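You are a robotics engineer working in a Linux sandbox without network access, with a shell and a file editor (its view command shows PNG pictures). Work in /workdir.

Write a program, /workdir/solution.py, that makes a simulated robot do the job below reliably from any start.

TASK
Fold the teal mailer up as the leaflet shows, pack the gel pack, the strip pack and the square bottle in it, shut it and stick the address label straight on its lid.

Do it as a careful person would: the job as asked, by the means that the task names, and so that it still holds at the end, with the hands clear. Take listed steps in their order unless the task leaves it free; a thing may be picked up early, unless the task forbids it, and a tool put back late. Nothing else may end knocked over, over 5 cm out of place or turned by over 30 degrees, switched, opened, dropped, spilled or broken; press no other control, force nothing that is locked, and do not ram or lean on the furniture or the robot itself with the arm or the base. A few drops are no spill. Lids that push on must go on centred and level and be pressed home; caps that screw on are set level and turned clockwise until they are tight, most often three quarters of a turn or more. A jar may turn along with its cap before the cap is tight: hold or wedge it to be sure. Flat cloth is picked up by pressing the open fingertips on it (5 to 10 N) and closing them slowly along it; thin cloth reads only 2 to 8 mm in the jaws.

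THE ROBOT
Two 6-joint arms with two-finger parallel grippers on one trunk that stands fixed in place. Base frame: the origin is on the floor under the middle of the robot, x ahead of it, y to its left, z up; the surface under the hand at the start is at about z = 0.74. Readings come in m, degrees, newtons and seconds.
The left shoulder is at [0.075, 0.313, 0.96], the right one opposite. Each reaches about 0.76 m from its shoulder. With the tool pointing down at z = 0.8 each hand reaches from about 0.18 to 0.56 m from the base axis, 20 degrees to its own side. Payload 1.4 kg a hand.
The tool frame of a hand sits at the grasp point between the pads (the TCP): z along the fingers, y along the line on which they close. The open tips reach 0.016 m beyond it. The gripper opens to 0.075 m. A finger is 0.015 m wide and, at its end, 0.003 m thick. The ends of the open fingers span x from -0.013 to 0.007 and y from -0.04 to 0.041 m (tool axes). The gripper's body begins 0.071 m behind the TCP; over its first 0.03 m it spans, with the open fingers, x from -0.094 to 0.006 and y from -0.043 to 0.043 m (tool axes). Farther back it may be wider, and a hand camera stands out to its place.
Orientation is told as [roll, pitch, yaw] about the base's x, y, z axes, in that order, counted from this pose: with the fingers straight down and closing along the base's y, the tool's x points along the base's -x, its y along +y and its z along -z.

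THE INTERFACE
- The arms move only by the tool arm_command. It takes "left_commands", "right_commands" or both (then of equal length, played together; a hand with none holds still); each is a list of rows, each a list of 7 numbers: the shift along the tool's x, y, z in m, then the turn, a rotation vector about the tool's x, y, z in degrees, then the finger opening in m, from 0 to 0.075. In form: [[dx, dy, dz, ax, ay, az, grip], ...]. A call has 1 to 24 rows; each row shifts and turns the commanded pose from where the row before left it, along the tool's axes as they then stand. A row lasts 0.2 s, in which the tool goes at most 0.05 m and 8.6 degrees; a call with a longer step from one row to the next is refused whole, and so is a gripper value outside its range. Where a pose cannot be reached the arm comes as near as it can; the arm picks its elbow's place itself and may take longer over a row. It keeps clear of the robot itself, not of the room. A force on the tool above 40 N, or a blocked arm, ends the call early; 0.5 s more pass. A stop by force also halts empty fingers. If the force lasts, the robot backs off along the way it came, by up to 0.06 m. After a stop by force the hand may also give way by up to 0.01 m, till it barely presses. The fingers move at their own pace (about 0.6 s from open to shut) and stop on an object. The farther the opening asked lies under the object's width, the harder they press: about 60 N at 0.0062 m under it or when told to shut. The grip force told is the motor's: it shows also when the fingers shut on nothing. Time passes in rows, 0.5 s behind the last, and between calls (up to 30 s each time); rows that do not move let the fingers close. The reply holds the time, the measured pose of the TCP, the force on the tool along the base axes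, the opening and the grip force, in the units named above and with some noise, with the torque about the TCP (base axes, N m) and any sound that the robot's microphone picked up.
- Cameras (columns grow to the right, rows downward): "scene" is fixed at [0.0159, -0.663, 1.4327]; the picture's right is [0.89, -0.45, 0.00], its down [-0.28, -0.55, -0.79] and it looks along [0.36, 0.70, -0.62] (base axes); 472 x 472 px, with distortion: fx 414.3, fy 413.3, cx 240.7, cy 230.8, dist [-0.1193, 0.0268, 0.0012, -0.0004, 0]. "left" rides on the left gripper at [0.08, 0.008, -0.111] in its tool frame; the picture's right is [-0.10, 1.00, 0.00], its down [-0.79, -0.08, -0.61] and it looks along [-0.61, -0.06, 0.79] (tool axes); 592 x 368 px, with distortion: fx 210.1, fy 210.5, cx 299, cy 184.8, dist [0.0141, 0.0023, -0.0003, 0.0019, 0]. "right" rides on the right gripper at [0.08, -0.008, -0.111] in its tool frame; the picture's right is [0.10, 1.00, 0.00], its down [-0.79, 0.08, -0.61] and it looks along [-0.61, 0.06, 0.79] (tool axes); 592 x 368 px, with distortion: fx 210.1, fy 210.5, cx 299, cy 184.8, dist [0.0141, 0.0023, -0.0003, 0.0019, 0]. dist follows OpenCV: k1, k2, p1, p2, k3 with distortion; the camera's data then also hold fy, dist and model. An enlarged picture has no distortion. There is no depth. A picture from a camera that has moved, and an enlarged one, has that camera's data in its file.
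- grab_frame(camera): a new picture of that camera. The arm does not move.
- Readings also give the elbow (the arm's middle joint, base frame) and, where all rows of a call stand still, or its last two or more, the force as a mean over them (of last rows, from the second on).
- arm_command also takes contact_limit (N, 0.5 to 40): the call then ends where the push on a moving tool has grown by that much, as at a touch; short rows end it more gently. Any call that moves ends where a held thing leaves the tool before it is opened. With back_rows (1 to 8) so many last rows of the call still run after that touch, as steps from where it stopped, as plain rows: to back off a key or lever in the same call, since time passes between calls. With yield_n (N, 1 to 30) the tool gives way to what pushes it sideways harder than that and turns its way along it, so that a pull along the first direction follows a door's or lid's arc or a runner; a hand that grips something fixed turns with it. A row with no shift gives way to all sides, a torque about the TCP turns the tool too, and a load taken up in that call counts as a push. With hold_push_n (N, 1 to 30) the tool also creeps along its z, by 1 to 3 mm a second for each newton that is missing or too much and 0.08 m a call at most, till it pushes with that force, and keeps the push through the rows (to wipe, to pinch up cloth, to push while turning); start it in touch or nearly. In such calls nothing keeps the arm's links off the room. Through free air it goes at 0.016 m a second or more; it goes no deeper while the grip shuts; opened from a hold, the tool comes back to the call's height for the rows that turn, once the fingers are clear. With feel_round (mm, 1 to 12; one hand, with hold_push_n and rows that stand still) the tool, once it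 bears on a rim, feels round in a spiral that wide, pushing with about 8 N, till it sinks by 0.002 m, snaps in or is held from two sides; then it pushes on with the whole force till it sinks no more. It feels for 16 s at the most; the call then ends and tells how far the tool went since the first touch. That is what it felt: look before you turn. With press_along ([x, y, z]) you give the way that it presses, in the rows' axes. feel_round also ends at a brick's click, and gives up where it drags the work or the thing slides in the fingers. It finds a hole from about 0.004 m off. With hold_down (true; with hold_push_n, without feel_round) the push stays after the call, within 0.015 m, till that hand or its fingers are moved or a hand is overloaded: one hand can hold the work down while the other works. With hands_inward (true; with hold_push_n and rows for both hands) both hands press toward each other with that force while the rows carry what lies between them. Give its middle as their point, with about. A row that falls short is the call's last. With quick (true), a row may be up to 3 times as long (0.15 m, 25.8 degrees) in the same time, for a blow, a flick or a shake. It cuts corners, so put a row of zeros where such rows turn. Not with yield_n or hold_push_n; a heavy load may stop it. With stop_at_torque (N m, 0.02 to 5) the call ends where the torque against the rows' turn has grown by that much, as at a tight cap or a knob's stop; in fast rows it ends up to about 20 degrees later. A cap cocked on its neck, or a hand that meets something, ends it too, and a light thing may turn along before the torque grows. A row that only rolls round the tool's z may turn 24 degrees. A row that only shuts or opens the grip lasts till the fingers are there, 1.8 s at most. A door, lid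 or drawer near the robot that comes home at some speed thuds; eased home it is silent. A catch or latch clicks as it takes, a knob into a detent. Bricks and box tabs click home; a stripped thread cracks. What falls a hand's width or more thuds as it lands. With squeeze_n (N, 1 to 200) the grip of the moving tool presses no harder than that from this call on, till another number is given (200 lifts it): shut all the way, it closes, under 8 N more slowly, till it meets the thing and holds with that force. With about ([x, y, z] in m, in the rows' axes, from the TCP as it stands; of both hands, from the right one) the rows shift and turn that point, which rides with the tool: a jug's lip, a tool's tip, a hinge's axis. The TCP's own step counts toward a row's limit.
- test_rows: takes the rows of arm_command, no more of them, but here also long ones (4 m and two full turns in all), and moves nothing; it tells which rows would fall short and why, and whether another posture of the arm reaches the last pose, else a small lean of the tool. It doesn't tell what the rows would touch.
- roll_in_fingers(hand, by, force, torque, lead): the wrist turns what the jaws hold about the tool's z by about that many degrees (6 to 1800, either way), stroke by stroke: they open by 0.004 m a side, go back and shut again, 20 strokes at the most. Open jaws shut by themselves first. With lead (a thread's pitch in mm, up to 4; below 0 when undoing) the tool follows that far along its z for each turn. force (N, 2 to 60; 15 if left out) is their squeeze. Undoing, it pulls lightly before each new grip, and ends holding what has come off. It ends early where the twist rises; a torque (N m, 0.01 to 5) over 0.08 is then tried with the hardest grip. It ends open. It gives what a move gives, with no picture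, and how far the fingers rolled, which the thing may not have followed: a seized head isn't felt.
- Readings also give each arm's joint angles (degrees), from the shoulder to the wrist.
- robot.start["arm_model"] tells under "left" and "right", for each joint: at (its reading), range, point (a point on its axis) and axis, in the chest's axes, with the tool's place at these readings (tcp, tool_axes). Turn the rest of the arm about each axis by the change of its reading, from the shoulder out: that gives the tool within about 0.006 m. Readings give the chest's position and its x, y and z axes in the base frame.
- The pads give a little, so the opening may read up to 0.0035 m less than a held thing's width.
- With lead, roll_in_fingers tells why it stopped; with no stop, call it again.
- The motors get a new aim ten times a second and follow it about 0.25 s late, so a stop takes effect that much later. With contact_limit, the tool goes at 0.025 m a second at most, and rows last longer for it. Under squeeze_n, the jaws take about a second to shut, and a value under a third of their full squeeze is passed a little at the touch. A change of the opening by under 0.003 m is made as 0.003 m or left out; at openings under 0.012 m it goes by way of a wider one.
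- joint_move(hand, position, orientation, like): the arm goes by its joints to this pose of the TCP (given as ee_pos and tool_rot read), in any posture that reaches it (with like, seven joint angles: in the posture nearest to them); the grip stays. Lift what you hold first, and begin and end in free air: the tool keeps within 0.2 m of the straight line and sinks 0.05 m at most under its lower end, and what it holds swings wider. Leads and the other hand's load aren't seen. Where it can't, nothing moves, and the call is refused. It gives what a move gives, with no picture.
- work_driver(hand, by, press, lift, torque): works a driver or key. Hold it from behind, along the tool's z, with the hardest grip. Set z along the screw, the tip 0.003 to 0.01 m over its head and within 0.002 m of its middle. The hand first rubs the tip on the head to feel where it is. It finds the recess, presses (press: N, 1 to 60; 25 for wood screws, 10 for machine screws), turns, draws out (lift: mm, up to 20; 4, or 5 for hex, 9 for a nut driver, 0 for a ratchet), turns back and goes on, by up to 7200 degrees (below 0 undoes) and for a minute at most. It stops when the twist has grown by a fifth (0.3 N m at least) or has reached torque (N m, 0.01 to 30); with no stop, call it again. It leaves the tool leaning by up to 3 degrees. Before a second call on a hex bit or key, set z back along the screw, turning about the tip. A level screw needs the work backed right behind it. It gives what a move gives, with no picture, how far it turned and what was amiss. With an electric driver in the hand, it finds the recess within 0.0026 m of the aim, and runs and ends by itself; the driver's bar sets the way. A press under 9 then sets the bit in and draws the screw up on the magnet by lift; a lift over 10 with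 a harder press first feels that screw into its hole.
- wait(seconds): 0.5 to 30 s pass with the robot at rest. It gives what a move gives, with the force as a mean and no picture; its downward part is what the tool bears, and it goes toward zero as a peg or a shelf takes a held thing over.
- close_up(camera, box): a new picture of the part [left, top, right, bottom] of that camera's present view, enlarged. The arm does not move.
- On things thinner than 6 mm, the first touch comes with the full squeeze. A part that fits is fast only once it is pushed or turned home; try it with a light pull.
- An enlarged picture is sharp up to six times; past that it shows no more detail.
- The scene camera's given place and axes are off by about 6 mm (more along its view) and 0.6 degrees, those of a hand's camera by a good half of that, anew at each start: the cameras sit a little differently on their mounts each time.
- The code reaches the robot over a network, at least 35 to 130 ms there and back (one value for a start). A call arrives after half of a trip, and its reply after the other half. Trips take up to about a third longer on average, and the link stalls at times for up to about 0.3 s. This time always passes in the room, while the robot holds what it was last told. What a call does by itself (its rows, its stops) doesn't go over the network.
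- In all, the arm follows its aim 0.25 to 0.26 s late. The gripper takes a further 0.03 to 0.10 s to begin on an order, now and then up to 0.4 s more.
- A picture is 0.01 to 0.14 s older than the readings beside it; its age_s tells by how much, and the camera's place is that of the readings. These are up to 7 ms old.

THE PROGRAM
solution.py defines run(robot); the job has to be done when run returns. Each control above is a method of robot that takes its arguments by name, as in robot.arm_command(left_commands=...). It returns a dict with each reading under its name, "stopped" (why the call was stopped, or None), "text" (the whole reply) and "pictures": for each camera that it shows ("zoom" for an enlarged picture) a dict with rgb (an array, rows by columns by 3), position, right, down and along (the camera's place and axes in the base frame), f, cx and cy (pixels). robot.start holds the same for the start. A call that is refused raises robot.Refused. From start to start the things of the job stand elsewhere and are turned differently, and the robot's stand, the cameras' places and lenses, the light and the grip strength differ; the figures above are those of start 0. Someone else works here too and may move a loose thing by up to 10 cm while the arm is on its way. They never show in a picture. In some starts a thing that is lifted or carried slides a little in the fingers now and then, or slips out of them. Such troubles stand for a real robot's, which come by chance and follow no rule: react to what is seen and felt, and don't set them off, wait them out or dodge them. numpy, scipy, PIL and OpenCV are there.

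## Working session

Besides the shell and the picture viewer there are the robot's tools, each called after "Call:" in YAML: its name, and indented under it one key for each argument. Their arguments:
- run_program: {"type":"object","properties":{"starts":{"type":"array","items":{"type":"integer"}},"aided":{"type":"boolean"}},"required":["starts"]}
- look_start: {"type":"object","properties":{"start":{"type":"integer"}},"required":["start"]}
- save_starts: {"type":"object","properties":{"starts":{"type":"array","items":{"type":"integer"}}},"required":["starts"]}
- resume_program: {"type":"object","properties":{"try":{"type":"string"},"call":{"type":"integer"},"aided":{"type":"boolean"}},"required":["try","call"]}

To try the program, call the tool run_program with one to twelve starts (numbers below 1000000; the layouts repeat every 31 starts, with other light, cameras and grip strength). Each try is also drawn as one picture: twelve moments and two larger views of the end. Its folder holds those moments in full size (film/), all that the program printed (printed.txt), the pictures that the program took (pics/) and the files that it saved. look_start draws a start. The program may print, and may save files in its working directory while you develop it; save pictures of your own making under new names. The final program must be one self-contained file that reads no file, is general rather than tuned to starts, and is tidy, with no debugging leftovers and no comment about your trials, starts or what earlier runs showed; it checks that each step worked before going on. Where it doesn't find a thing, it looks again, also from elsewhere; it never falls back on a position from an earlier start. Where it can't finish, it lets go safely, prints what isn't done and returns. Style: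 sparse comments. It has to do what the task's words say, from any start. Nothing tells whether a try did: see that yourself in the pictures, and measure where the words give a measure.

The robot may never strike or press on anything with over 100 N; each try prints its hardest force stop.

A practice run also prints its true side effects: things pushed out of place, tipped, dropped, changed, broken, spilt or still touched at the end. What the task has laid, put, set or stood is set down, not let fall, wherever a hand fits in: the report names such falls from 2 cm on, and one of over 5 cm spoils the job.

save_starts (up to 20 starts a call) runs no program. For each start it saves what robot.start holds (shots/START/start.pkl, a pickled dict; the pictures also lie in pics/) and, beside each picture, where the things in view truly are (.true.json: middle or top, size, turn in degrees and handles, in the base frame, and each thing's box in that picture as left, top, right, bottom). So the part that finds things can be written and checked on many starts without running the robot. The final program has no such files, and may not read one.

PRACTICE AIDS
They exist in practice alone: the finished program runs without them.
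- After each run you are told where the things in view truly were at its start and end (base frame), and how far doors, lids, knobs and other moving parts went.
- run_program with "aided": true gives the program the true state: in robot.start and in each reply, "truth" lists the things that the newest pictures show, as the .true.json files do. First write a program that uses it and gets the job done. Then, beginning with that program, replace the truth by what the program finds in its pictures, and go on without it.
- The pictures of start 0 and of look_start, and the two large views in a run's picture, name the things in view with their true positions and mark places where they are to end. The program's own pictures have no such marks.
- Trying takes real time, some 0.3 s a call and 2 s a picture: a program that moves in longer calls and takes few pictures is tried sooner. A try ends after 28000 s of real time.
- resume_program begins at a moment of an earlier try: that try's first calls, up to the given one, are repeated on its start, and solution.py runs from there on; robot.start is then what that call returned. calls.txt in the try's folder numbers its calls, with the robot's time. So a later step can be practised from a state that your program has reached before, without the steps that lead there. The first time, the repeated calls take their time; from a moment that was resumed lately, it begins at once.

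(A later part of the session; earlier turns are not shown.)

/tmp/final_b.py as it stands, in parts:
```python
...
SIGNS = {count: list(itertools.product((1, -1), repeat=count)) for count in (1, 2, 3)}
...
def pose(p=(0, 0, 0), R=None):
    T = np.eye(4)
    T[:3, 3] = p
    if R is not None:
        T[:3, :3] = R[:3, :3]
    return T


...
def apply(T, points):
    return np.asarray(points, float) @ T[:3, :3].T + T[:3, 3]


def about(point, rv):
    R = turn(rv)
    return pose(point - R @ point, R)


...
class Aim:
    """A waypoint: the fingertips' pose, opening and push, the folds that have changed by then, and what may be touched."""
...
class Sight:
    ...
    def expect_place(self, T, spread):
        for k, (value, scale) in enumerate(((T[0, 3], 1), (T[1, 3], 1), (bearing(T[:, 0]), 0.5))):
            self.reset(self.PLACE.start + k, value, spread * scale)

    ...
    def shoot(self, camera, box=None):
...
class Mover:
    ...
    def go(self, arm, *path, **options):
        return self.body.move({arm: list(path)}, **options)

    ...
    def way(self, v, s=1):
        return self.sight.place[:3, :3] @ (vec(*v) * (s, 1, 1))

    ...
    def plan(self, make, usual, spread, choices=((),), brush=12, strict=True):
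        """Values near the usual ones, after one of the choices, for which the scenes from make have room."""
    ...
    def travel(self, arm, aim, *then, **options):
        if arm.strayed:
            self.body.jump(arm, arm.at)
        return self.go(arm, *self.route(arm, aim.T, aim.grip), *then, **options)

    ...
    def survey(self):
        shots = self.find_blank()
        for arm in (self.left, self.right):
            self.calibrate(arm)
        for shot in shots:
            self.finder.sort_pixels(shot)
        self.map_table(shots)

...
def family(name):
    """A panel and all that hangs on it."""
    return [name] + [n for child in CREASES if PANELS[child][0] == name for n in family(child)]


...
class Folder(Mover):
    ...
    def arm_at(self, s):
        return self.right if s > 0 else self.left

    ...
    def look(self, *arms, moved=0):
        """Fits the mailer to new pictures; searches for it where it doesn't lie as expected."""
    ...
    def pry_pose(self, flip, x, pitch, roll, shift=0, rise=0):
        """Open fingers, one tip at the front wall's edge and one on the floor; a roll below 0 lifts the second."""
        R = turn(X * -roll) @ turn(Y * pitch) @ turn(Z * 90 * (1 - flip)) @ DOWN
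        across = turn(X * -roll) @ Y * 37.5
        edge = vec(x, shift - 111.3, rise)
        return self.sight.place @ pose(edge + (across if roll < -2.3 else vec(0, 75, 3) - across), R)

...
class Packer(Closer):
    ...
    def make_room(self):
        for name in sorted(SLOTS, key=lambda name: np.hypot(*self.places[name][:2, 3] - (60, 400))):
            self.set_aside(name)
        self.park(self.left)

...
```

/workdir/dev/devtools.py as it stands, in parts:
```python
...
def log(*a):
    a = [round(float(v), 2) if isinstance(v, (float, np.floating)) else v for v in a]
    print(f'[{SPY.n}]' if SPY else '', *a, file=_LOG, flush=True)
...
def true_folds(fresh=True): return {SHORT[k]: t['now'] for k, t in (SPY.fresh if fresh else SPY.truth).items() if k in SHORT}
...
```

```bash
cd /workdir; cat src/b_arm.py; sed -n 1,256p src/e_job.py
```

```text
# ---------------------------------------------------------------- arms

WRIST = vec(-44.0, 0, -166.3)
TIP = vec(0, 0, 16.0)
UPPER, FORE, FORE_RISE, DROP = 264.0, np.hypot(245, 60), bearing((245, 60)), 74.0
LOW = vec(-140, -88, 20, -88, -88, -118)
HIGH = vec(140, 118, 175, 88, 88, 118)
STIFFNESS = vec(80, 80, 80, 10, 11, 10) * np.radians(1000)
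FRICTION = vec(0.24, 0.54, 0.45, 0.31, 0.37, 0.33)
SIDE = {'left': 1, 'right': -1}


def forward(side, q):
    """Pose of the fingertips for joint angles q."""
    pitch, rise = q[1] + q[2] + q[3] - 180, 90 + FORE_RISE - q[1] - q[2]
    r = 20 + UPPER * sin(q[1]) + FORE * cos(rise) - DROP * sin(pitch)
    z = 960 + UPPER * cos(q[1]) + FORE * sin(rise) - DROP * cos(pitch)
    R = turn(Z * q[0]) @ turn(Y * pitch) @ turn(X * q[4]) @ turn(Z * q[5]) @ DOWN
    return pose(vec(60 + r * cos(q[0]), 300 * side + r * sin(q[0]), z) + R @ (TIP - WRIST), R)


def inverse(side, T):
    """Joint angles for a fingertip pose, and the room left to the nearest limit."""
    w = apply(T, WRIST - TIP) - (60, 300 * side, 960)
    swing = bearing(w)
    R = turn(-Z * swing) @ T[:3, :3] @ DOWN
    pitch = bearing((R[2, 2], R[0, 2]))
    lean = -np.degrees(np.arcsin(np.clip(R[1, 2], -1, 1)))
    r, z = np.hypot(w[0], w[1]) - 20 + DROP * sin(pitch), w[2] + DROP * cos(pitch)
    d = np.hypot(r, z)
    up = bearing((r, z)) + np.degrees(np.arccos(min(1, (UPPER ** 2 + d * d - FORE ** 2) / (2 * UPPER * d))))
    rise = bearing((r - UPPER * cos(up), z - UPPER * sin(up)))
    q = vec(swing, 90 - up, FORE_RISE + up - rise, pitch + 90 - FORE_RISE + rise, lean, bearing((R[1, 1], R[1, 0])))
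    return q, min((q - LOW).min(), (HIGH - q).min()) + min(0, UPPER + FORE - d)


def levers(side, q):
    """The torque on each joint for a unit push of the fingertips along x, y and z."""
    return np.array([forward(side, q + d)[:3, 3] - forward(side, q)[:3, 3] for d in np.eye(6) / 100]) * np.degrees(100)


def axes(side, q):
    return np.array([rotvec(forward(side, q + d) @ inv(forward(side, q))) for d in np.eye(6) / 100]) * 100


def bent(side, T, push):
    """The pose to command so that the fingertips push like this at T."""
    q = inverse(side, T)[0]
    return forward(side, q + levers(side, q) @ push / STIFFNESS)


class Aim:
    """A waypoint: the fingertips' pose, opening and push, the folds that have changed by then, and what may be touched."""

    def __init__(self, T, grip=None, push=(0, 0, 0), folds=None, touch=(), twist=(0, 0, 0)):
        self.T, self.grip, self.folds, self.touch, self.holds_on = T, grip, folds or {}, touch, False
        self.push, self.twist = np.array(push, float), np.array(twist, float)


class Arm:
    """One arm. Its poses are those of the point between the fingertips."""

    def __init__(self, name, reading):
        self.name, self.side = name, SIDE[name]
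        self.bias, self.slack, self.strayed = np.zeros(6), np.zeros(6), False
        self.note(reading)
        self.grip = min(75.0, self.width)
        self.restart(self.read)

    def note(self, reading):
        R = Rotation.from_euler('xyz', reading[self.name + '_tool_rot'], degrees=True).as_matrix() @ DOWN
        self.read = pose(np.array(reading[self.name + '_ee_pos']) * 1000, R) @ pose(TIP)
        self.width = reading[self.name + '_grip_width'] * 1000

    def restart(self, T):
        self.sent, self.wanted, self.push, self.twist = T, T, np.zeros(3), np.zeros(3)

    def to_true(self, T, bias=None):
        q = inverse(self.side, T)[0]
        return forward(self.side, q + (self.bias if bias is None else bias)) @ inv(forward(self.side, q)) @ T

    def to_read(self, T):
        return self.to_true(T, -self.bias)

    def room(self, T):
        return inverse(self.side, self.to_read(T))[1]

    @property
    def at(self):
        return self.to_true(self.read)

    @property
    def goal(self):
        return self.to_true(self.wanted)

    @property
    def lag(self):
        return np.linalg.norm((self.wanted - self.read)[:3, 3])

    @property
    def force(self):
        """The push of the fingertips, from how far the soft joints have given."""
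        q = inverse(self.side, self.read)[0]
        given = inverse(self.side, self.sent)[0] - q
        A = levers(self.side, q) / (STIFFNESS * FRICTION)[:, None]
        return np.linalg.lstsq(A, given / FRICTION, rcond=None)[0]

    def stiffness(self, along):
        return 1 / (np.square(levers(self.side, inverse(self.side, self.read)[0]) @ along) / STIFFNESS).sum() / np.radians(1)

    def push_for(self, shift):
        """How much more push it takes to make up for this shift of the fingertips."""
        J = levers(self.side, inverse(self.side, self.read)[0])
        return np.linalg.solve(J.T @ (J / STIFFNESS[:, None]) * np.radians(1), shift)

    def commands(self, stations):
        """Poses to command so that the joints, with their give and friction, pass through these stations."""
        last, out = inverse(self.side, self.read)[0], []
        for T, grip, (push, twist) in stations:
            q, room = inverse(self.side, T)
            if room < -30 or room < -12 and np.linalg.norm((forward(self.side, np.clip(q, LOW, HIGH)) - T)[:3, 3]) > 40:
                raise Failure(f'the {self.name} arm cannot reach far enough')
            self.slack, last = np.clip(self.slack + (q - last) / 0.25, -1, 1), q
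            give = levers(self.side, q) @ push / STIFFNESS if push.any() else 0
            give = give + (axes(self.side, q) @ twist / STIFFNESS if twist.any() else 0)
            out.append((forward(self.side, np.clip(q + FRICTION * self.slack + give, LOW, HIGH)), grip))
        return out


def row(A, B, grip):
    step = pose(TIP) @ inv(A) @ B @ pose(-TIP)
    return [*map(float, step[:3, 3] / 1000), *map(float, rotvec(step)), float(np.clip(grip, 0, 75)) / 1000]


def rows_needed(A, B, speed, spin):
    step = row(A, B, 0)
    return max(np.linalg.norm(step[:3]) * 5000 / speed, np.linalg.norm(step[3:6]) * 5 / spin)


class Body:
    """Sends fingertip paths of one or both arms to the robot."""

    def __init__(self, robot):
        self.robot = robot
        self.left, self.right = Arm('left', robot.start), Arm('right', robot.start)
        self.clicks = 0

    def note(self, reply):
        for arm in (self.left, self.right):
            arm.note(reply)
            if reply['stopped']:
                arm.restart(arm.read)
                arm.strayed = True
        return self.hear(reply)

    def hear(self, reply):
        self.clicks += str(reply.get('heard')).count('click')
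        return reply

    def move(self, paths, speed=150, spin=32, rest=0, again=2, **options):
        """Plays lists of poses or aims (arm -> list) in step. Where card springs out of the fingers, it goes on."""
        stations = {arm: [(arm.wanted, arm.grip, np.array([arm.push, arm.twist]))] for arm in paths}
        count, leg_of_station, leg_of_row = max(map(len, paths.values())), [], []
        for k in range(count):
            legs, n = {}, 1
            for arm, path in paths.items():
                A, g, f = stations[arm][-1]
                aim = path[min(k, len(path) - 1)]
                aim = aim if isinstance(aim, Aim) else Aim(aim)
                B = arm.to_read(aim.T)
                n = max(n, rows_needed(A, B, speed, spin), np.linalg.norm(aim.push - f[0]) / 3)
                legs[arm] = A, B, g, g if aim.grip is None else aim.grip, f, np.array([aim.push, aim.twist])
            n = int(np.ceil(n - 1e-6))
            leg_of_station += [k] * n
            for arm, (A, B, g, h, f, e) in legs.items():
                stations[arm] += [(blend(A, B, t), g + (h - g) * t, f + (e - f) * t) for t in np.arange(1, n + 1) / n]
        tracks = {arm: [(arm.sent, arm.grip)] + arm.commands(s[1:] + s[-1:] * rest) for arm, s in stations.items()}
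        rows, due = {arm: [] for arm in paths}, {arm: [] for arm in paths}
        for i, k in enumerate(leg_of_station + [count - 1] * rest):
            n = int(max(rows_needed(t[i][0], t[i + 1][0], 240, 42) for t in tracks.values())) + 1
            leg_of_row += [k] * n
            for arm, t in tracks.items():
                steps = [blend(t[i][0], t[i + 1][0], j / n) for j in range(n + 1)]
                rows[arm] += [row(A, B, t[i + 1][1]) for A, B in zip(steps, steps[1:])]
                due[arm] += [stations[arm][:i + 2][-1][0]] * n
        for arm in paths:
            arm.sent, (arm.wanted, arm.grip, (arm.push, arm.twist)) = tracks[arm][-1][0], stations[arm][-1]
        holders = {other: [Aim(other.goal, other.grip, other.push)] for other in (self.left, self.right)
                   if other not in paths and other.push.any()}
        for i in range(0, len(leg_of_row), 24):
            part = {arm.name + '_commands': r[i:i + 24] for arm, r in rows.items()}
            reply = self.note(self.robot.arm_command(**part, **options))
            if reply['stopped']:
                if holders:
                    self.move(holders, again=0)
                slipped = re.findall(r'row (\d+).*left the tool', reply['stopped'])
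                if slipped and again:
                    done = min(i + int(slipped[0]), len(leg_of_row)) - 1
                    for arm in paths:
                        arm.grip = rows[arm][done][6] * 1000
                    remaining = {arm: path[min(leg_of_row[done], len(path) - 1):] for arm, path in paths.items()}
                    return self.move(remaining, speed, spin, rest, again - 1, **options)
                break
            for arm in paths:
                short = arm.name + ' hand out of reach' in reply['text']
                arm.strayed |= short
                if short and np.linalg.norm((due[arm][:i + 24][-1] - arm.read)[:3, 3]) > 30:
                    arm.restart(arm.read)
                    raise Failure(f'the {arm.name} hand cannot reach far enough')
        return reply

    def jump(self, arm, T):
        """A move by the joints, which also renews the commanded pose."""
        goal = arm.to_read(T)
        angles = Rotation.from_matrix(goal[:3, :3] @ DOWN).as_euler('xyz', degrees=True)
        try:
            reply = self.robot.joint_move(hand=arm.name, position=(apply(goal, -TIP) / 1000).tolist(),
                                          orientation=angles.tolist())
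        except self.robot.Refused:
            return False
        arm.restart(goal)
        arm.strayed = False
        return not self.note(reply)['stopped']


# ---------------------------------------------------------------- planning moves

ASIDES = 0, 110, -110


def hand(p, yaw, lean=0.0, toward=None):
    """Fingertips at p, the sloping side of the fingers toward yaw, the tips leaning toward a bearing."""
    toward = yaw if toward is None else toward
    return pose(p, turn(vec(sin(toward), -cos(toward), 0) * lean) @ turn(Z * yaw) @ DOWN)


def sided(s, T):
    """A hand's pose in the mailer's frame, mirrored where s is -1."""
    return np.diag([s, 1, 1, 1]) @ T @ np.diag([1, s, 1, 1])


def backed(T, d):
    return T @ pose((0, 0, -d))


def in_reach(arm, T, room=6):
    """The pose, drawn toward the shoulder or else turned as far as the arm needs."""
    inward = unit((vec(60, 300 * arm.side, 0) - T[:3, 3]) * (1, 1, 0))
    for d in range(0, 200, 8):
        if arm.room(shifted(T, inward * d)) > room:
            return shifted(T, inward * d)
    for _ in range(4):
        T = pose(T[:3, 3], forward(arm.side, np.clip(inverse(arm.side, T)[0], LOW + 2, HIGH - 2)))
    return T


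def joint_line(arm, A, B):
    a, b = inverse(arm.side, A)[0], inverse(arm.side, B)[0]
    n = int(max(np.linalg.norm(A[:3, 3] - B[:3, 3]) / 28, abs(a - b).max() / 12)) + 1
    swept = [forward(arm.side, a + t * (b - a)) for t in np.arange(1, n) / n]
    straight = [pose(p, T) for p, T in zip(np.linspace(A[:3, 3], B[:3, 3], n + 1)[1:], swept)]
    return (straight if all(arm.room(T) > 1 for T in straight) else swept) + [B]


class Mover:
    # The room wanted: to joint limits, the table, the trunk, things from casing and fingers, and the other arm.
    ROOM = vec(6, 12, 20, 12, 5, 20)
    edge = 0.0

    def __init__(self, robot):
        self.robot = robot
        self.body = Body(robot)
        self.left, self.right = self.body.left, self.body.right
        self.sight = Sight(robot, self.body)
        self.finder = Finder(self.sight)
        self.places, self.things, self.cards = {}, {}, {}

    def other(self, arm):
        return self.left if arm is self.right else self.right

    def go(self, arm, *path, **options):
        return self.body.move({arm: list(path)}, **options)

    def rest_pose(self, arm):
        return hand((300, 290 * arm.side, 940), -45 * arm.side, 25)

    def way(self, v, s=1):
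        return self.sight.place[:3, :3] @ (vec(*v) * (s, 1, 1))

    def card(self, changes):
        """Points on each panel after these changes to the folds and the place."""
        folds = {**self.sight.folds, **changes}
        place = folds.pop('place', self.sight.place)
        key = tuple(folds.values())
        if key not in self.cards:
            if len(self.cards) > 300:
                self.cards.clear()
            self.cards[key] = {name: apply(T, POINTS[name]) for name, T in frames(folds).items()}
        return {name: apply(place, points) for name, points in self.cards[key].items()}

    def obstacles(self, changes):
        return {name: p[p[:, 2] > TABLE + 8] for name, p in {**self.card(changes), **self.things}.items()}

    def crowding(self, changes):
        """How far the mailer would fall short of room to the things, the trunk and the table's edge."""
        card = np.vstack(list(self.card(changes).values()))[::3]
        gaps = [cKDTree(points).query(card, distance_upper_bound=60)[0].min() for points in self.things.values()]
        gaps += [card[:, 0].min() - 150, apply(changes['place'], block((-70, 70), (-54, 54), (0,)))[:, 0].min() - self.edge + 15]
        return np.maximum(0, 1 - np.array(gaps) / 25)

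    def postures(self, arm, aim=None):
        """Where the arm is and, if it pushes, where it is commanded to be."""
        aim = aim or Aim(arm.goal, arm.grip, arm.push)
        poses = [aim.T] + ([bent(arm.side, aim.T, aim.push)] if np.linalg.norm(aim.push) > 3 else [])
        return [Posture(arm.side, T, aim.grip) for T in poses]

    def room(self, scenes):
        """The room of each hand in each scene (arm -> aim); an arm that is left out stays where it is."""
        present, found = {arm: self.postures(arm) for arm in (self.left, self.right)}, []
        for scene in scenes:
            placed = {**present, **{arm: self.postures(arm, aim) for arm, aim in scene.items()}}
            apart = min(a.gap(b) for a in placed[self.left] for b in placed[self.right])
            parts = self.obstacles({k: v for aim in scene.values() for k, v in aim.folds.items()})
            for arm, aim in scene.items():
                me = placed[arm][0]
                firm, soft = (np.vstack([NOTHING] + [p for name, p in parts.items() if (name in aim.touch) == touched])
                              for touched in (False, True))
                casing, finger = hand_gaps(aim.T, aim.grip, NOTHING if aim.holds_on else firm)
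                casing = min(casing, hand_gaps(aim.T, aim.grip, NOTHING if aim.holds_on else soft)[0])
                found.append((min(arm.room(p.T) for p in placed[arm]), me.table_gap(),
                              min(p.trunk_gap() for p in placed[arm]),
                              min(casing, me.link_gap(firm), me.link_gap(soft)), finger, apart))
        return np.array(found)

    def wants(self, scenes):
        """How far the scenes fall short of the room wanted."""
        flips = 0
        for arm in (self.left, self.right):
            joints = [inverse(arm.side, scene[arm].T)[0][5] for scene in scenes if arm in scene]
            flips += (abs(np.diff(joints)) > 170).sum()
        moved = [self.crowding(aim.folds) for scene in scenes for aim in scene.values() if 'place' in aim.folds]
        return np.r_[np.ravel(moved), np.maximum(0, 1 - self.room(scenes) / self.ROOM).ravel(), 10.0 * flips]

    def plan(self, make, usual, spread, choices=((),), brush=12, strict=True):
        """Values near the usual ones, after one of the choices, for which the scenes from make have room."""
        def cost(choice, values):
            return np.square(self.wants(make(*choice, *values))).sum()

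        found = []
        for choice in sorted(choices, key=lambda choice: cost(choice, usual)):
            values = search(lambda values: self.wants(make(*choice, *values)), usual, spread)
            found.append((cost(choice, values), (*choice, *values)))
            if found[-1][0] < 0.3:
                break
        best = min(found)[1]
        least = self.room(make(*best)).min(0)
        log('plan', make.__name__, np.round(best), least.round(), min(found)[0], why(self, make(*best)))
        if strict and (least < (0, -2, -5, -brush, -brush, -8)).any():
            raise NoRoom('the hands have no room')
        return best

    def plan_scenes(self, make, *ranges):
        return make(*self.plan(make, *ranges))

    def route(self, arm, T, grip):
        """A clear way from where the hand is to T."""
        A, best = arm.goal, (np.inf, None)
        for rise, out in [(0, 0)] + [(r, o) for o in (0, 70, 150) for r in (30, 70, 120, 180, 240)]:
            tops = [pose((*E[:2, 3], max(E[2, 3], min(A[2, 3], T[2, 3]) + rise)), E) for E in (A, T)]
            tops = [shifted(E, (-out / 3, out * arm.side, 0)) for E in tops] if rise else []
            stops = [A, *tops, T]
            aims = [Aim(E, grip) for P, Q in zip(stops, stops[1:]) for E in joint_line(arm, P, Q)]
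            cost = (rise + out) / 500 + 3 * np.square(self.wants([{arm: aim} for aim in aims])[:-7]).sum()
            if cost < best[0]:
                best = cost, aims
            if best[0] < 0.3 + rise / 500:
                break
        if best[0] > 2:
            log('route', arm.name, best[0], self.room([{arm: aim} for aim in best[1]]).min(0).round(), len(best[1]), why(self, [{arm: aim} for aim in best[1]]))
        return best[1]

    def travel(self, arm, aim, *then, **options):
        if arm.strayed:
            self.body.jump(arm, arm.at)
        return self.go(arm, *self.route(arm, aim.T, aim.grip), *then, **options)

    def park(self, arm):
        self.travel(arm, Aim(self.rest_pose(arm), arm.grip), speed=200)

    def overview(self, arms, aside=0):
        """Pictures of the table from above, ending in the rest pose."""
        shots = []
        for x, z, lean in ((300, 1010, 0), (470, 1000, 18), (None, None, None)):
            self.body.move({arm: [Aim(hand((x, (300 + aside) * arm.side, z), 0, lean) if x else self.rest_pose(arm), 0)]
                            for arm in arms}, speed=200, rest=1)
            shots += [self.sight.shoot(arm.name) for arm in arms]
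        return shots

    def note_thing(self, name, place):
        self.places[name] = place
        if name == LABEL:
            self.things[name] = solid(place @ pose((0, 25, -FEEDER_TOP / 2)), (120, 143, FEEDER_TOP), 15)
        else:
            self.things[name] = solid(place @ pose(Z * SIZES[name][2] / 2), SIZES[name])

    def find(self, name, shots, near=None):
        """Looks for a thing in the pictures: on its side of the table, or at a place and then round about it."""
        x, y, _ = np.moveaxis(GRID, 2, 0)
        table = (x > self.edge) & (x < 820) & (abs(y) < 600)
        if near is None:
            areas = [((y < -100) if name == LABEL else (y > -50), 0.45)]
        else:
            areas = [(np.hypot(x - near[0, 3], y - near[1, 3]) < reach, least) for reach, least in ((22, 0.7), (150, 0.45))]
        for area, least in areas:
            score, place = self.finder.search(name, shots, table & area, self.places)
            if score > least:
                fitted = self.finder.refine(name, shots, place)
                if np.linalg.norm((fitted - place)[:3, 3]) < 22:
                    self.note_thing(name, fitted)
                    log('find', name, score, off(name, fitted))
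                    return True
        log('missed', name, score)
        return False

    def seek(self, name):
        """Looks for a thing all over its side of the table, from one place after another."""
        arm = self.right if name == LABEL else self.left
        self.park(arm)
        for aside in ASIDES:
            shots = self.overview([arm], aside)
            for shot in shots:
                self.finder.sort_pixels(shot)
            keep_shots(self, 'lost', shots)
            if self.find(name, shots):
                return
        raise Failure(f'the {name} is not to be seen')

    def find_blank(self):
        """Finds the flat mailer; returns the pictures taken for it."""
        for aside in ASIDES:
            shots = self.overview((self.left, self.right), aside) + [self.sight.shoot('scene')]
            if self.sight.find_blank(shots[-3:] if aside == 0 else shots) > 0.3:
                shares = [self.sight.fit([shot], (24, 18, 12, 8, 5, 3, 3)) for shot in shots[::-1][:3]]
                log('fit', np.array(shares) * 100)
                if max(shares) > 0.4:
                    return shots
        raise Failure('the mailer is not to be seen')

    def survey(self):
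        shots = self.find_blank()
        for arm in (self.left, self.right):
            self.calibrate(arm)
        for shot in shots:
            self.finder.sort_pixels(shot)
        keep_shots(self, 'survey', shots)
        self.map_table(shots)

    def map_table(self, shots):
        bare, (x, y, _) = self.finder.bare_table(shots), np.moveaxis(GRID, 2, 0)
        self.edge, border = self.finder.free_table(bare)
        far = border[(border[:, 0] > self.edge + 300) & (abs(border[:, 1]) < 450)]
        self.things.update(border=border, leaflet=np.vstack([far + (0.3 * z, 0, z) for z in range(15, 200, 25)]))
        log('edge', self.edge, len(far))
        for name in SIZES:
            if not self.find(name, [shot for shot in shots if shot.camera == ('right' if name == LABEL else 'left')]):
                self.seek(name)
        known = np.vstack([*self.card({}).values(), *(self.things[name] for name in SIZES)])
        self.things['clutter'] = self.finder.clutter(~bare & (x > self.edge + 20) & (x < 750) & (y > 300), known)

    def calibrate(self, arm):
        centre, s, tips = apply(self.sight.place, (0, 40, 0)), arm.side, False
        ahead = bearing(centre - (60, 300 * s, 0))
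        for back, height, yaw, lean, toward in ((60, 110, 0, 25, 0), (30, 70, -60, 25, -40), (10, 60, 0, 15, 0),
                                                (50, 70, 70, 25, 50)):
            p = centre + (-back * cos(ahead), -back * sin(ahead), height)
            self.go(arm, Aim(in_reach(arm, hand(p, ahead + s * yaw, lean, ahead + s * toward)), 0 if tips else 75), rest=1)
            tips = tips or self.sight.see_fingertips(arm)
            self.sight.fit([self.sight.shoot(arm.name)], (14, 10, 6, 4, 3))
        self.go(arm, Aim(self.rest_pose(arm), 0))
```

```bash
cd /workdir; sed -n 1,60p dev/devtools.py; cat dev/build.py | head -40; grep -n "def work" -A42 src/j_label.py
```

```text
import pickle, time, traceback
np.set_printoptions(precision=1, suppress=True, linewidth=200)
_LOG = open('log.txt', 'w')
class Spy:
    def __init__(self, robot):
        self.r = robot; self.start = robot.start; self.Refused = robot.Refused; self.n = 0; self.base = 0; self.truth = {}; self.last = robot.start
        self.take(robot.start)
    def take(self, r):
        self.fresh = {t['name']: t for t in r.get('truth', [])}
        self.truth.update(self.fresh)
    def __getattr__(self, name):
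        def call(**k):
            self.n += 1
            r = getattr(self.r, name)(**k)
            self.take(r)
            if 'clock' in r: self.last = r
            odd = [l for l in r['text'].split('\n') if not l.startswith(('left_', 'right_', 'chest', 'clock', 'right joints', 'left joints')) and 'times; it has' not in l and 'stops so far' not in l and l.strip()]
            if (odd or r['stopped']) and name not in ('grab_frame',): log('   !', name, (r['stopped'] or '')[:70], [o[:150] for o in odd if not o.startswith('stopped')])
            return r
        return call
SPY = None
def log(*a):
    a = [round(float(v), 2) if isinstance(v, (float, np.floating)) else v for v in a]
    print(f'[{SPY.n}]' if SPY else '', *a, file=_LOG, flush=True)
SHORT = {'teal mailer ' + k: v for k, v in {'front wall': 'front', 'back wall': 'back', 'lid': 'lid', 'tuck flap': 'flap'}.items()}
for _s, _n in ((1, 'right'), (-1, 'left')):
    for _k, _v in {'front ear': 'front ear', 'back ear': 'back ear', 'lid wing': 'wing', 'outer wall': 'outer', 'wall top': 'top', 'inner wall': 'inner'}.items():
        SHORT[f'teal mailer {_n} {_k}'] = (_v, _s)
def nm(n): return n if isinstance(n, str) else {'front ear': 'fe', 'back ear': 'be', 'wing': 'w', 'outer': 'o', 'top': 't', 'inner': 'i'}[n[0]] + 'LR'[n[1] > 0]
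def true_folds(fresh=True): return {SHORT[k]: t['now'] for k, t in (SPY.fresh if fresh else SPY.truth).items() if k in SHORT}
def truth_line():
    m = SPY.truth.get('teal mailer')
    if not m: return ''
    return f"{m['centre']} {m['yaw']} t{m['tilt']} " + ' '.join(f'{nm(k)}={v:.0f}' for k, v in true_folds().items() if abs(v) > .5)
def state(job, arm):
    B = inv(job.sight.place)
    return f"{arm.name[0]} at {apply(B, arm.at[:3, 3])} goal {apply(B, arm.goal[:3, 3])} F {B[:3, :3] @ arm.force} w {arm.width:.1f}"
def snap(job, tag, cams=('scene',), focus=None, arm=None):
    got = {}
    for cam in cams:
        if cam == 'scene':
            c, r = focus or ((0, 40, 40), 170)
            shot = job.sight.zoom('scene', apply(job.sight.place, vec(*c) + r * np.vstack([np.eye(3), -np.eye(3)]) * (1, 1, .6)), 0)
        else: shot = job.sight.shoot(cam)
        got.update(SPY.fresh)
        im = np.ascontiguousarray(shot.rgb[..., ::-1]).astype('u1')
        if cam != 'scene': im = np.ascontiguousarray(im[::-1, ::-1])
        cv2.imwrite(f's{SPY.n:03d}_{tag}.jpg', im)
    SPY.fresh = got
    log(tag, truth_line(), '|', state(job, arm) if arm else '')
def save(job, tag):
    d = {k: v for k, v in vars(job).items() if k not in ('robot', 'body', 'left', 'right', 'sight', 'cards', 'finder')}
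    d = {k: ('Pinch', v.name, v.flip, v.along, v.radius, v.slant) if isinstance(v, Pinch) else v for k, v in d.items()}
    pickle.dump(dict(n=SPY.n + SPY.base, job=d, finder=(job.finder.free, job.finder.tints), left=vars(job.left), right=vars(job.right), x=job.sight.x, P=job.sight.P, mount=job.sight.mount,
                     pictures={c: {**p, 'rgb': np.asarray(p['rgb']).shape} for c, p in SPY.start['pictures'].items()}), open(f'state_{tag}.pkl', 'wb'))
    log('SAVED', tag)
def restore(blob):
    import base64
    r = SPY.wait(seconds=0.5)
    d = min((pickle.loads(base64.b64decode(b)) for b in blob), key=lambda d: sum(np.linalg.norm(Arm(n, r).read[:3, 3] - d[n]['read'][:3, 3]) for n in SIDE))
import sys,glob,base64,pickle
src=''.join(open(f).read() for f in sorted(glob.glob('src/*.py')))
blob=None
if len(sys.argv)>2:
    blob=[]
    for p in sys.argv[2:]:
        raw=open(p,'rb').read();blob.append(base64.b64encode(raw));print(p,'resume at call',pickle.loads(raw)['n'])
open('solution.py','w').write(src+open('dev/devtools.py').read()+f'\nBLOB={blob!r}\n'+open(sys.argv[1]).read())
compile(open('solution.py').read(),'s','exec')
405:    def work(self):
406-        steps = [('find the things', self.survey), ('make room', self.make_room), ('fold the front wall', self.fold_front),
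407-                 ('fold the back wall', self.fold_back), ('fold the side walls', self.fold_sides), ('pack', self.fill),
408-                 ('fold the lid in', self.close), ('see that it is shut', self.make_sure_shut),
409-                 ('stick the label straight', self.stick_label)]
410-        for k, (_, step) in enumerate(steps):
411-            try:
412-                step()
413-                save(self, step.__name__)
414-            except (Failure, self.robot.Refused) as trouble:
415-                log(traceback.format_exc())
416-                print(f'Stopped: {trouble}. Not done: {", ".join(name for name, _ in steps[k:])}.')
417-                return self.stand_down()
418-        print('The mailer is folded, packed, shut and labelled.')
419-
420-
421-def run(robot):
422-    Job(robot).work()
```

```bash
cd /workdir; cat > exp/e70.py <<'EOF'
def probe(self, x=45, pitch=0, squeeze=11, share=0.9, drive=6, press=25, flat_press=16, first=-2.3, spin=20, other=False, lift_share=1.0):
    def prying(side, flip, half, x, pitch, roll):
        return [{self.arm_at(side): Aim(self.pry_pose(flip, half * x, pitch, *where), 75, -Z * press, touch=family('front'))}
                for where, press in (((-8, -10, 35), 0), ((0,), 20), ((roll,), 20))]
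    if not hasattr(self, 'pp'): self.pp = self.plan(prying, (45, 0, 28), (22, 22, 8), SIGNS[3])
    side, flip, half, x0, pitch0, most = self.pp
    x, pitch = x0 + x - 45, pitch0 + pitch
    arm = self.arm_at(side)
    def at(*where):
        return self.pry_pose(flip, half * x, pitch, *where)
    def pressing(roll, grip, share=1.0):
        T = about(apply(level, Y * flip * 37.5), self.way(-X) * (roll + 2.3)) @ level
        return Aim(T, grip, self.way((0, drive, -press)), twist=np.cross(T[:3, 1] * flip * 39, -Z * press * share))
    self.travel(arm, Aim(at(-8, -10, 35), 75), rest=1)
    self.look(arm, moved=6)
    self.go(arm, at(-8, -10, 10), Aim(at(-8, -10), 75, -Z * 2), Aim(at(-8, 7), 75, self.way((0, 1, -2))), speed=30, rest=1)
    shift = (arm.at - at(-8))[:3, 3] @ self.way(Y)
    self.go(arm, Aim(at(first, shift), 75, self.way((0, 1.5, -flat_press))), speed=30, rest=2)
    level = arm.at
    tilt = np.degrees(np.arcsin(level[2, 1] * flip))
    self.go(arm, pressing(-2.3, 75, share=share), rest=1)
    self.go(arm, pressing(-2.3, 0, share=share), rest=3, squeeze_n=squeeze)
    ws = [arm.width]; reached = 0
    for roll in (3, 8):
        r = self.go(arm, pressing(roll, 0, lift_share), spin=spin, again=0)
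        ws.append(arm.width)
        if r['stopped'] or arm.width < 50: break
        reached = roll
    self.sight.shoot(arm.name)
    f = true_folds().get('front', -1)
    self.go(arm, Aim(pressing(reached, 0).T, 75, -Z * 12), rest=3, squeeze_n=200)
    self.go(arm, pressing(reached, 0).T, at(0, -5, 45))
    self.sight.expect_place(self.sight.place @ pose(Y * max(0, shift)), 1)
    return np.array(ws).round(), round(f), round(shift, 1), round(tilt, 1)

def experiment(job):
    job.survey(); job.make_room()
    V = [{}, dict(share=0.7), dict(share=0.5), dict(squeeze=8), dict(squeeze=15), dict(drive=2), dict(drive=10), dict(pitch=-8), dict(pitch=8),
         dict(first=-4.5), dict(lift_share=0.8), dict(spin=8), dict(press=32), dict(x=25)]
    for rep in range(2):
        for v in V:
            try:
                log('PROBE', v, *probe(job, **v))
            except Failure as e:
                log('PROBE', v, 'fail', e)
EOF
python3 dev/build.py exp/e70.py
```

```text
(no output)
```

Call:
run_program:
  starts: [124,136,139,153,1021]
  aided: true

```text
start 124: the program ran to its end; ended at 571 s after 410 calls; force stops 0; side effects: none; picture: runs/139_start124/film.png
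truly, at the start (base frame, m): teal mailer middle [0.364, 0.006, 0.741], turned -101.0 degrees; gel pack middle [0.546, 0.207, 0.748], turned 161.0 degrees; teal mailer inside top [0.367, 0.005, 0.743], turned -101.0 degrees; strip pack middle [0.404, 0.346, 0.748], turned -76.0 degrees; square bottle middle [0.312, 0.286, 0.755], turned 113.0 degrees; address label middle [0.407, -0.37, 0.815], turned -76.0 degrees; teal mailer right outer wall middle [0.339, -0.119, 0.741], turned to -0.0 degrees (shut 90.0, open 0.0); teal mailer left wall top middle [0.394, 0.163, 0.741], turned to 0.0 degrees (shut 90.0, open 0.0); teal mailer left inner wall middle [0.4, 0.194, 0.741], turned to 0.0 degrees (shut 90.0, open 0.0); teal mailer right front ear middle [0.261, -0.095, 0.741], turned to -0.0 degrees (shut 90.0, open 0.0); teal mailer left front ear middle [0.306, 0.138, 0.741], turned to -0.0 degrees (shut 90.0, open 0.0); teal mailer left outer wall middle [0.388, 0.131, 0.741], turned to -0.0 degrees (shut 90.0, open 0.0); teal mailer right wall top middle [0.333, -0.151, 0.741], turned to 0.0 degrees (shut 90.0, open 0.0); teal mailer right inner wall middle [0.327, -0.182, 0.741], turned to 0.0 degrees (shut 90.0, open 0.0); teal mailer front wall middle [0.282, 0.022, 0.741], turned to 0.0 degrees (shut 90.0, open 0.0); teal mailer right back ear middle [0.421, -0.126, 0.741], turned to 0.0 degrees (shut 90.0, open 0.0)
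truly, at the end (base frame, m): teal mailer middle [0.41, 0.023, 0.742], turned -106.0 degrees; gel pack middle [0.51, 0.392, 0.748], turned 150.0 degrees; teal mailer inside top [0.414, 0.022, 0.743], turned -106.0 degrees; strip pack middle [0.425, 0.498, 0.748], turned -91.0 degrees; address label middle [0.407, -0.37, 0.815], turned -76.0 degrees; teal mailer front wall middle [0.33, 0.046, 0.742], turned to 0.1 degrees (shut 90.0, open 0.0); teal mailer right front ear middle [0.298, -0.069, 0.742], turned to 0.8 degrees (shut 90.0, open 0.0); teal mailer right outer wall middle [0.374, -0.1, 0.742], turned to 0.2 degrees (shut 90.0, open 0.0); teal mailer left front ear middle [0.364, 0.159, 0.742], turned to 0.1 degrees (shut 90.0, open 0.0); teal mailer right wall top middle [0.365, -0.131, 0.742], turned to 0.0 degrees (shut 90.0, open 0.0); teal mailer back wall middle [0.49, 0.0, 0.742], turned to 0.0 degrees (shut 90.0, open 0.0); teal mailer left outer wall middle [0.445, 0.145, 0.742], turned to 0.1 degrees (shut 90.0, open 0.0); teal mailer right inner wall middle [0.357, -0.161, 0.742], turned to -0.0 degrees (shut 90.0, open 0.0); teal mailer right back ear middle [0.455, -0.114, 0.742], turned to 0.1 degrees (shut 90.0, open 0.0); teal mailer left wall top middle [0.454, 0.176, 0.742], turned to -0.0 degrees (shut 90.0, open 0.0); teal mailer left back ear middle [0.521, 0.114, 0.742], turned to 0.1 degrees (shut 90.0, open 0.0)
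truly, parts that move: teal mailer right outer wall turns from 90 (shut) to 0 (open) degrees: -0 at the start, -0 to 0.3 on the way, 0.2 at the end; teal mailer left wall top turns from 90 (shut) to 0 (open) degrees: 0 at the start, 0 to 0 on the way, -0 at the end; teal mailer left inner wall turns from 90 (shut) to 0 (open) degrees: 0 at the start, 0 to 0 on the way, 0 at the end; teal mailer right front ear turns from 90 (shut) to 0 (open) degrees: -0 at the start, -0 to 0.8 on the way, 0.8 at the end; teal mailer left front ear turns from 90 (shut) to 0 (open) degrees: -0 at the start, -0 to 0.1 on the way, 0.1 at the end; teal mailer left outer wall turns from 90 (shut) to 0 (open) degrees: -0 at the start, -0 to 0.4 on the way, 0.1 at the end; teal mailer right wall top turns from 90 (shut) to 0 (open) degrees: 0 at the start, 0 to 0 on the way, 0 at the end; teal mailer right inner wall turns from 90 (shut) to 0 (open) degrees: 0 at the start, 0 to 0 on the way, -0 at the end

start 136: the program ran to its end; ended at 601 s after 417 calls; force stops 0; side effects: none; picture: runs/139_start136/film.png
truly, at the start (base frame, m): teal mailer middle [0.48, -0.122, 0.741], turned -117.0 degrees; gel pack middle [0.746, 0.212, 0.748], turned -104.0 degrees; teal mailer inside top [0.484, -0.124, 0.743], turned -117.0 degrees; strip pack middle [0.541, 0.177, 0.748], turned -111.0 degrees; square bottle middle [0.542, 0.329, 0.755], turned -148.0 degrees; address label middle [0.474, -0.426, 0.815], turned -120.0 degrees; label feeder middle [0.506, -0.444, 0.777], turned -120.0 degrees; teal mailer right inner wall middle [0.394, -0.294, 0.741], turned to 0.0 degrees (shut 90.0, open 0.0); manifold lid middle [0.443, 0.674, 0.765], turned -90.0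 degrees; teal mailer right wall top middle [0.409, -0.265, 0.741], turned to 0.0 degrees (shut 90.0, open 0.0); teal mailer right outer wall middle [0.423, -0.236, 0.741], turned to -0.0 degrees (shut 90.0, open 0.0); teal mailer right front ear middle [0.354, -0.192, 0.741], turned to -0.0 degrees (shut 90.0, open 0.0); teal mailer right back ear middle [0.5, -0.265, 0.741], turned to 0.0 degrees (shut 90.0, open 0.0); stopcock holder middle [0.55, 0.69, 0.748], turned -90.0 degrees; teal mailer right lid wing middle [0.579, -0.293, 0.741], turned to 0.0 degrees (shut 90.0, open 0.0)
truly, at the end (base frame, m): teal mailer middle [0.542, -0.139, 0.742], turned -118.0 degrees; gel pack middle [0.398, 0.407, 0.748], turned -90.0 degrees; teal mailer inside top [0.546, -0.141, 0.743], turned -118.0 degrees; strip pack middle [0.537, 0.393, 0.748], turned -120.0 degrees; square bottle middle [0.506, 0.494, 0.755], turned -150.0 degrees; address label middle [0.474, -0.426, 0.815], turned -120.0 degrees; teal mailer front wall middle [0.469, -0.1, 0.742], turned to 0.0 degrees (shut 90.0, open 0.0); teal mailer right front ear middle [0.414, -0.205, 0.742], turned to 0.0 degrees (shut 90.0, open 0.0); teal mailer right outer wall middle [0.482, -0.251, 0.742], turned to 0.0 degrees (shut 90.0, open 0.0); teal mailer left front ear middle [0.526, 0.004, 0.742], turned to 0.1 degrees (shut 90.0, open 0.0); teal mailer right wall top middle [0.467, -0.28, 0.742], turned to -0.0 degrees (shut 90.0, open 0.0); teal mailer back wall middle [0.616, -0.178, 0.742], turned to 0.0 degrees (shut 90.0, open 0.0); teal mailer left outer wall middle [0.602, -0.026, 0.742], turned to 0.0 degrees (shut 90.0, open 0.0); teal mailer right inner wall middle [0.452, -0.308, 0.742], turned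 to -0.0 degrees (shut 90.0, open 0.0); teal mailer right back ear middle [0.558, -0.282, 0.742], turned to 0.1 degrees (shut 90.0, open 0.0); teal mailer left wall top middle [0.618, 0.002, 0.742], turned to 0.0 degrees (shut 90.0, open 0.0)
truly, parts that move: teal mailer right inner wall turns from 90 (shut) to 0 (open) degrees: 0 at the start, 0 to 0 on the way, -0 at the end; teal mailer right wall top turns from 90 (shut) to 0 (open) degrees: 0 at the start, 0 to 0 on the way, -0 at the end; teal mailer right outer wall turns from 90 (shut) to 0 (open) degrees: -0 at the start, -0 to 0.6 on the way, 0 at the end; teal mailer right front ear turns from 90 (shut) to 0 (open) degrees: -0 at the start, -0 to -0 on the way, 0 at the end; teal mailer right back ear turns from 90 (shut) to 0 (open) degrees: 0 at the start, 0 to 0.1 on the way, 0.1 at the end; teal mailer right lid wing turns from 90 (shut) to 0 (open) degrees: 0 at the start, 0 to 0 on the way, 0 at the end; teal mailer front wall turns from 90 (shut) to 0 (open) degrees: 0 at the start, 0 to 13.5 on the way, 0 at the end; teal mailer back wall turns from 90 (shut) to 0 (open) degrees: -0 at the start, -0 to -0 on the way, 0 at the end

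start 139: the program ran to its end; ended at 577 s after 396 calls; force stops 0; side effects: none; picture: runs/139_start139/film.png
truly, at the start (base frame, m): teal mailer middle [0.474, 0.003, 0.741], turned -87.0 degrees; gel pack middle [0.664, 0.285, 0.748], turned 114.0 degrees; teal mailer inside top [0.478, 0.004, 0.743], turned -87.0 degrees; strip pack middle [0.473, 0.314, 0.748], turned -19.0 degrees; square bottle middle [0.421, 0.43, 0.755], turned -115.0 degrees; address label middle [0.517, -0.391, 0.815], turned -56.0 degrees; teal mailer right front ear middle [0.398, -0.119, 0.741], turned to -0.0 degrees (shut 90.0, open 0.0); teal mailer front wall middle [0.392, 0.0, 0.741], turned to 0.0 degrees (shut 90.0, open 0.0); teal mailer right outer wall middle [0.48, -0.124, 0.741], turned to -0.0 degrees (shut 90.0, open 0.0); teal mailer right wall top middle [0.482, -0.156, 0.741], turned to 0.0 degrees (shut 90.0, open 0.0); teal mailer left front ear middle [0.388, 0.118, 0.741], turned to -0.0 degrees (shut 90.0, open 0.0); teal mailer right inner wall middle [0.483, -0.188, 0.741], turned to 0.0 degrees (shut 90.0, open 0.0); teal mailer left inner wall middle [0.466, 0.195, 0.741], turned to 0.0 degrees (shut 90.0, open 0.0); teal mailer left wall top middle [0.467, 0.163, 0.741], turned to 0.0 degrees (shut 90.0, open 0.0); teal mailer left outer wall middle [0.469, 0.131, 0.741], turned to -0.0 degrees (shut 90.0, open 0.0); teal mailer right back ear middle [0.561, -0.111, 0.741], turned to 0.0 degrees (shut 90.0, open 0.0)
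truly, at the end (base frame, m): teal mailer middle [0.488, 0.002, 0.742], turned -87.0 degrees; gel pack middle [0.514, 0.401, 0.748], turned 91.0 degrees; teal mailer inside top [0.492, 0.002, 0.743], turned -87.0 degrees; strip pack middle [0.47, 0.522, 0.748], turned -30.0 degrees; square bottle middle [0.421, 0.43, 0.755], turned -115.0 degrees; address label middle [0.517, -0.391, 0.815], turned -56.0 degrees; teal mailer front wall middle [0.405, -0.003, 0.742], turned to 1.8 degrees (shut 90.0, open 0.0); teal mailer right front ear middle [0.414, -0.121, 0.743], turned to 0.6 degrees (shut 90.0, open 0.0); teal mailer right outer wall middle [0.496, -0.125, 0.742], turned to 0.0 degrees (shut 90.0, open 0.0); teal mailer right wall top middle [0.498, -0.158, 0.742], turned to -0.0 degrees (shut 90.0, open 0.0); teal mailer left front ear middle [0.399, 0.115, 0.742], turned to 0.1 degrees (shut 90.0, open 0.0); teal mailer back wall middle [0.571, 0.007, 0.742], turned to -0.0 degrees (shut 90.0, open 0.0); teal mailer right inner wall middle [0.499, -0.189, 0.742], turned to -0.0 degrees (shut 90.0, open 0.0); teal mailer right back ear middle [0.577, -0.112, 0.742], turned to 0.2 degrees (shut 90.0, open 0.0); teal mailer left outer wall middle [0.48, 0.129, 0.742], turned to 0.2 degrees (shut 90.0, open 0.0); teal mailer left wall top middle [0.478, 0.161, 0.742], turned to 0.1 degrees (shut 90.0, open 0.0)
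truly, parts that move: teal mailer right front ear turns from 90 (shut) to 0 (open) degrees: -0 at the start, -0 to 0.6 on the way, 0.6 at the end; teal mailer front wall turns from 90 (shut) to 0 (open) degrees: 0 at the start, 0 to 16.5 on the way, 1.8 at the end; teal mailer right outer wall turns from 90 (shut) to 0 (open) degrees: -0 at the start, -0 to 0.5 on the way, 0 at the end; teal mailer right wall top turns from 90 (shut) to 0 (open) degrees: 0 at the start, -0.1 to 0 on the way, -0 at the end; teal mailer left front ear turns from 90 (shut) to 0 (open) degrees: -0 at the start, -0 to 0.1 on the way, 0.1 at the end; teal mailer right inner wall turns from 90 (shut) to 0 (open) degrees: 0 at the start, 0 to 0 on the way, -0 at the end; teal mailer left inner wall turns from 90 (shut) to 0 (open) degrees: 0 at the start, 0 to 0 on the way, 0 at the end; teal mailer left wall top turns from 90 (shut) to 0 (open) degrees: 0 at the start, 0 to 0.1 on the way, 0.1 at the end

start 153: the program ran to its end; ended at 574 s after 401 calls; force stops 0; side effects: none; picture: runs/139_start153/film.png
truly, at the start (base frame, m): teal mailer middle [0.464, -0.009, 0.741], turned -81.0 degrees; gel pack middle [0.536, 0.409, 0.748], turned 38.0 degrees; teal mailer inside top [0.468, -0.008, 0.743], turned -81.0 degrees; strip pack middle [0.643, 0.301, 0.748], turned -40.0 degrees; square bottle middle [0.437, 0.296, 0.755], turned 99.0 degrees; address label middle [0.565, -0.284, 0.815], turned -126.0 degrees; teal mailer right inner wall middle [0.496, -0.198, 0.741], turned to 0.0 degrees (shut 90.0, open 0.0); teal mailer right front ear middle [0.403, -0.14, 0.741], turned to -0.0 degrees (shut 90.0, open 0.0); label feeder middle [0.595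, -0.306, 0.777], turned -126.0 degrees; teal mailer right wall top middle [0.491, -0.167, 0.741], turned to 0.0 degrees (shut 90.0, open 0.0); teal mailer right outer wall middle [0.485, -0.135, 0.741], turned to -0.0 degrees (shut 90.0, open 0.0); manifold lid middle [0.443, 0.774, 0.765], turned -90.0 degrees
truly, at the end (base frame, m): teal mailer middle [0.462, -0.019, 0.742], turned -84.0 degrees; gel pack middle [0.519, 0.397, 0.748], turned 29.0 degrees; teal mailer inside top [0.466, -0.018, 0.743], turned -84.0 degrees; strip pack middle [0.417, 0.39, 0.748], turned 118.0 degrees; square bottle middle [0.448, 0.485, 0.755], turned 89.0 degrees; address label middle [0.565, -0.284, 0.815], turned -126.0 degrees; teal mailer front wall middle [0.38, -0.027, 0.742], turned to 0.0 degrees (shut 90.0, open 0.0); teal mailer right front ear middle [0.393, -0.145, 0.742], turned to 0.1 degrees (shut 90.0, open 0.0); teal mailer right outer wall middle [0.475, -0.146, 0.742], turned to 0.0 degrees (shut 90.0, open 0.0); teal mailer left front ear middle [0.369, 0.091, 0.742], turned to 0.0 degrees (shut 90.0, open 0.0); teal mailer right wall top middle [0.478, -0.178, 0.742], turned to -0.0 degrees (shut 90.0, open 0.0); teal mailer back wall middle [0.545, -0.01, 0.741], turned to -0.0 degrees (shut 90.0, open 0.0); teal mailer left outer wall middle [0.449, 0.108, 0.742], turned to 0.0 degrees (shut 90.0, open 0.0); teal mailer right inner wall middle [0.482, -0.209, 0.742], turned to 0.0 degrees (shut 90.0, open 0.0); teal mailer right back ear middle [0.555, -0.128, 0.742], turned to 0.0 degrees (shut 90.0, open 0.0); teal mailer left wall top middle [0.446, 0.14, 0.742], turned to 0.0 degrees (shut 90.0, open 0.0)
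truly, parts that move: teal mailer right inner wall turns from 90 (shut) to 0 (open) degrees: 0 at the start, 0 to 0 on the way, 0 at the end; teal mailer right front ear turns from 90 (shut) to 0 (open) degrees: -0 at the start, -0 to 0.1 on the way, 0.1 at the end; teal mailer right wall top turns from 90 (shut) to 0 (open) degrees: 0 at the start, 0 to 0 on the way, -0 at the end; teal mailer right outer wall turns from 90 (shut) to 0 (open) degrees: -0 at the start, -0 to 0.1 on the way, 0 at the end; teal mailer left inner wall turns from 90 (shut) to 0 (open) degrees: 0 at the start, 0 to 0 on the way, 0 at the end; teal mailer left wall top turns from 90 (shut) to 0 (open) degrees: 0 at the start, 0 to 0.1 on the way, 0 at the end; teal mailer left front ear turns from 90 (shut) to 0 (open) degrees: -0 at the start, -0 to -0 on the way, 0 at the end; teal mailer left outer wall turns from 90 (shut) to 0 (open) degrees: -0 at the start, -0 to 0.3 on the way, 0 at the end

start 1021: the program ran to its end; ended at 585 s after 402 calls; force stops 0; side effects: none; picture: runs/139_start1021/film.png
truly, at the start (base frame, m): teal mailer middle [0.464, -0.009, 0.741], turned -81.0 degrees; gel pack middle [0.536, 0.409, 0.748], turned 38.0 degrees; teal mailer inside top [0.468, -0.008, 0.743], turned -81.0 degrees; strip pack middle [0.643, 0.301, 0.748], turned -40.0 degrees; square bottle middle [0.437, 0.296, 0.755], turned 99.0 degrees; address label middle [0.565, -0.284, 0.815], turned -126.0 degrees; teal mailer right inner wall middle [0.496, -0.198, 0.741], turned to 0.0 degrees (shut 90.0, open 0.0); teal mailer right front ear middle [0.403, -0.14, 0.741], turned to -0.0 degrees (shut 90.0, open 0.0); label feeder middle [0.595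, -0.306, 0.777], turned -126.0 degrees; teal mailer right wall top middle [0.491, -0.167, 0.741], turned to 0.0 degrees (shut 90.0, open 0.0); teal mailer right outer wall middle [0.485, -0.135, 0.741], turned to -0.0 degrees (shut 90.0, open 0.0); manifold lid middle [0.443, 0.774, 0.765], turned -90.0 degrees
truly, at the end (base frame, m): teal mailer middle [0.493, -0.013, 0.742], turned -85.0 degrees; gel pack middle [0.531, 0.413, 0.748], turned 59.0 degrees; teal mailer inside top [0.497, -0.013, 0.743], turned -85.0 degrees; strip pack middle [0.423, 0.354, 0.748], turned -1.0 degrees; square bottle middle [0.441, 0.485, 0.755], turned 89.0 degrees; address label middle [0.565, -0.284, 0.815], turned -126.0 degrees; teal mailer front wall middle [0.41, -0.021, 0.742], turned to 0.0 degrees (shut 90.0, open 0.0); teal mailer right front ear middle [0.422, -0.139, 0.742], turned to 0.1 degrees (shut 90.0, open 0.0); teal mailer right outer wall middle [0.505, -0.14, 0.742], turned to 0.1 degrees (shut 90.0, open 0.0); teal mailer right wall top middle [0.508, -0.172, 0.742], turned to -0.0 degrees (shut 90.0, open 0.0); teal mailer back wall middle [0.576, -0.006, 0.742], turned to 0.0 degrees (shut 90.0, open 0.0); teal mailer left outer wall middle [0.481, 0.114, 0.742], turned to 0.2 degrees (shut 90.0, open 0.0); teal mailer right inner wall middle [0.51, -0.204, 0.742], turned to 0.0 degrees (shut 90.0, open 0.0); teal mailer right back ear middle [0.585, -0.124, 0.742], turned to 0.0 degrees (shut 90.0, open 0.0); teal mailer left wall top middle [0.478, 0.146, 0.742], turned to 0.1 degrees (shut 90.0, open 0.0); teal mailer left back ear middle [0.563, 0.112, 0.742], turned to 0.1 degrees (shut 90.0, open 0.0)
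truly, parts that move: teal mailer right inner wall turns from 90 (shut) to 0 (open) degrees: 0 at the start, 0 to 0 on the way, 0 at the end; teal mailer right front ear turns from 90 (shut) to 0 (open) degrees: -0 at the start, -0 to 0.1 on the way, 0.1 at the end; teal mailer right wall top turns from 90 (shut) to 0 (open) degrees: 0 at the start, 0 to 0 on the way, -0 at the end; teal mailer right outer wall turns from 90 (shut) to 0 (open) degrees: -0 at the start, -0 to 0.1 on the way, 0.1 at the end; teal mailer left inner wall turns from 90 (shut) to 0 (open) degrees: 0 at the start, 0 to 0 on the way, 0 at the end; teal mailer left wall top turns from 90 (shut) to 0 (open) degrees: 0 at the start, 0 to 0.1 on the way, 0.1 at the end; teal mailer left front ear turns from 90 (shut) to 0 (open) degrees: -0 at the start, -0 to -0 on the way, 0 at the end; teal mailer left outer wall turns from 90 (shut) to 0 (open) degrees: -0 at the start, -0 to 0.3 on the way, 0.2 at the end
```

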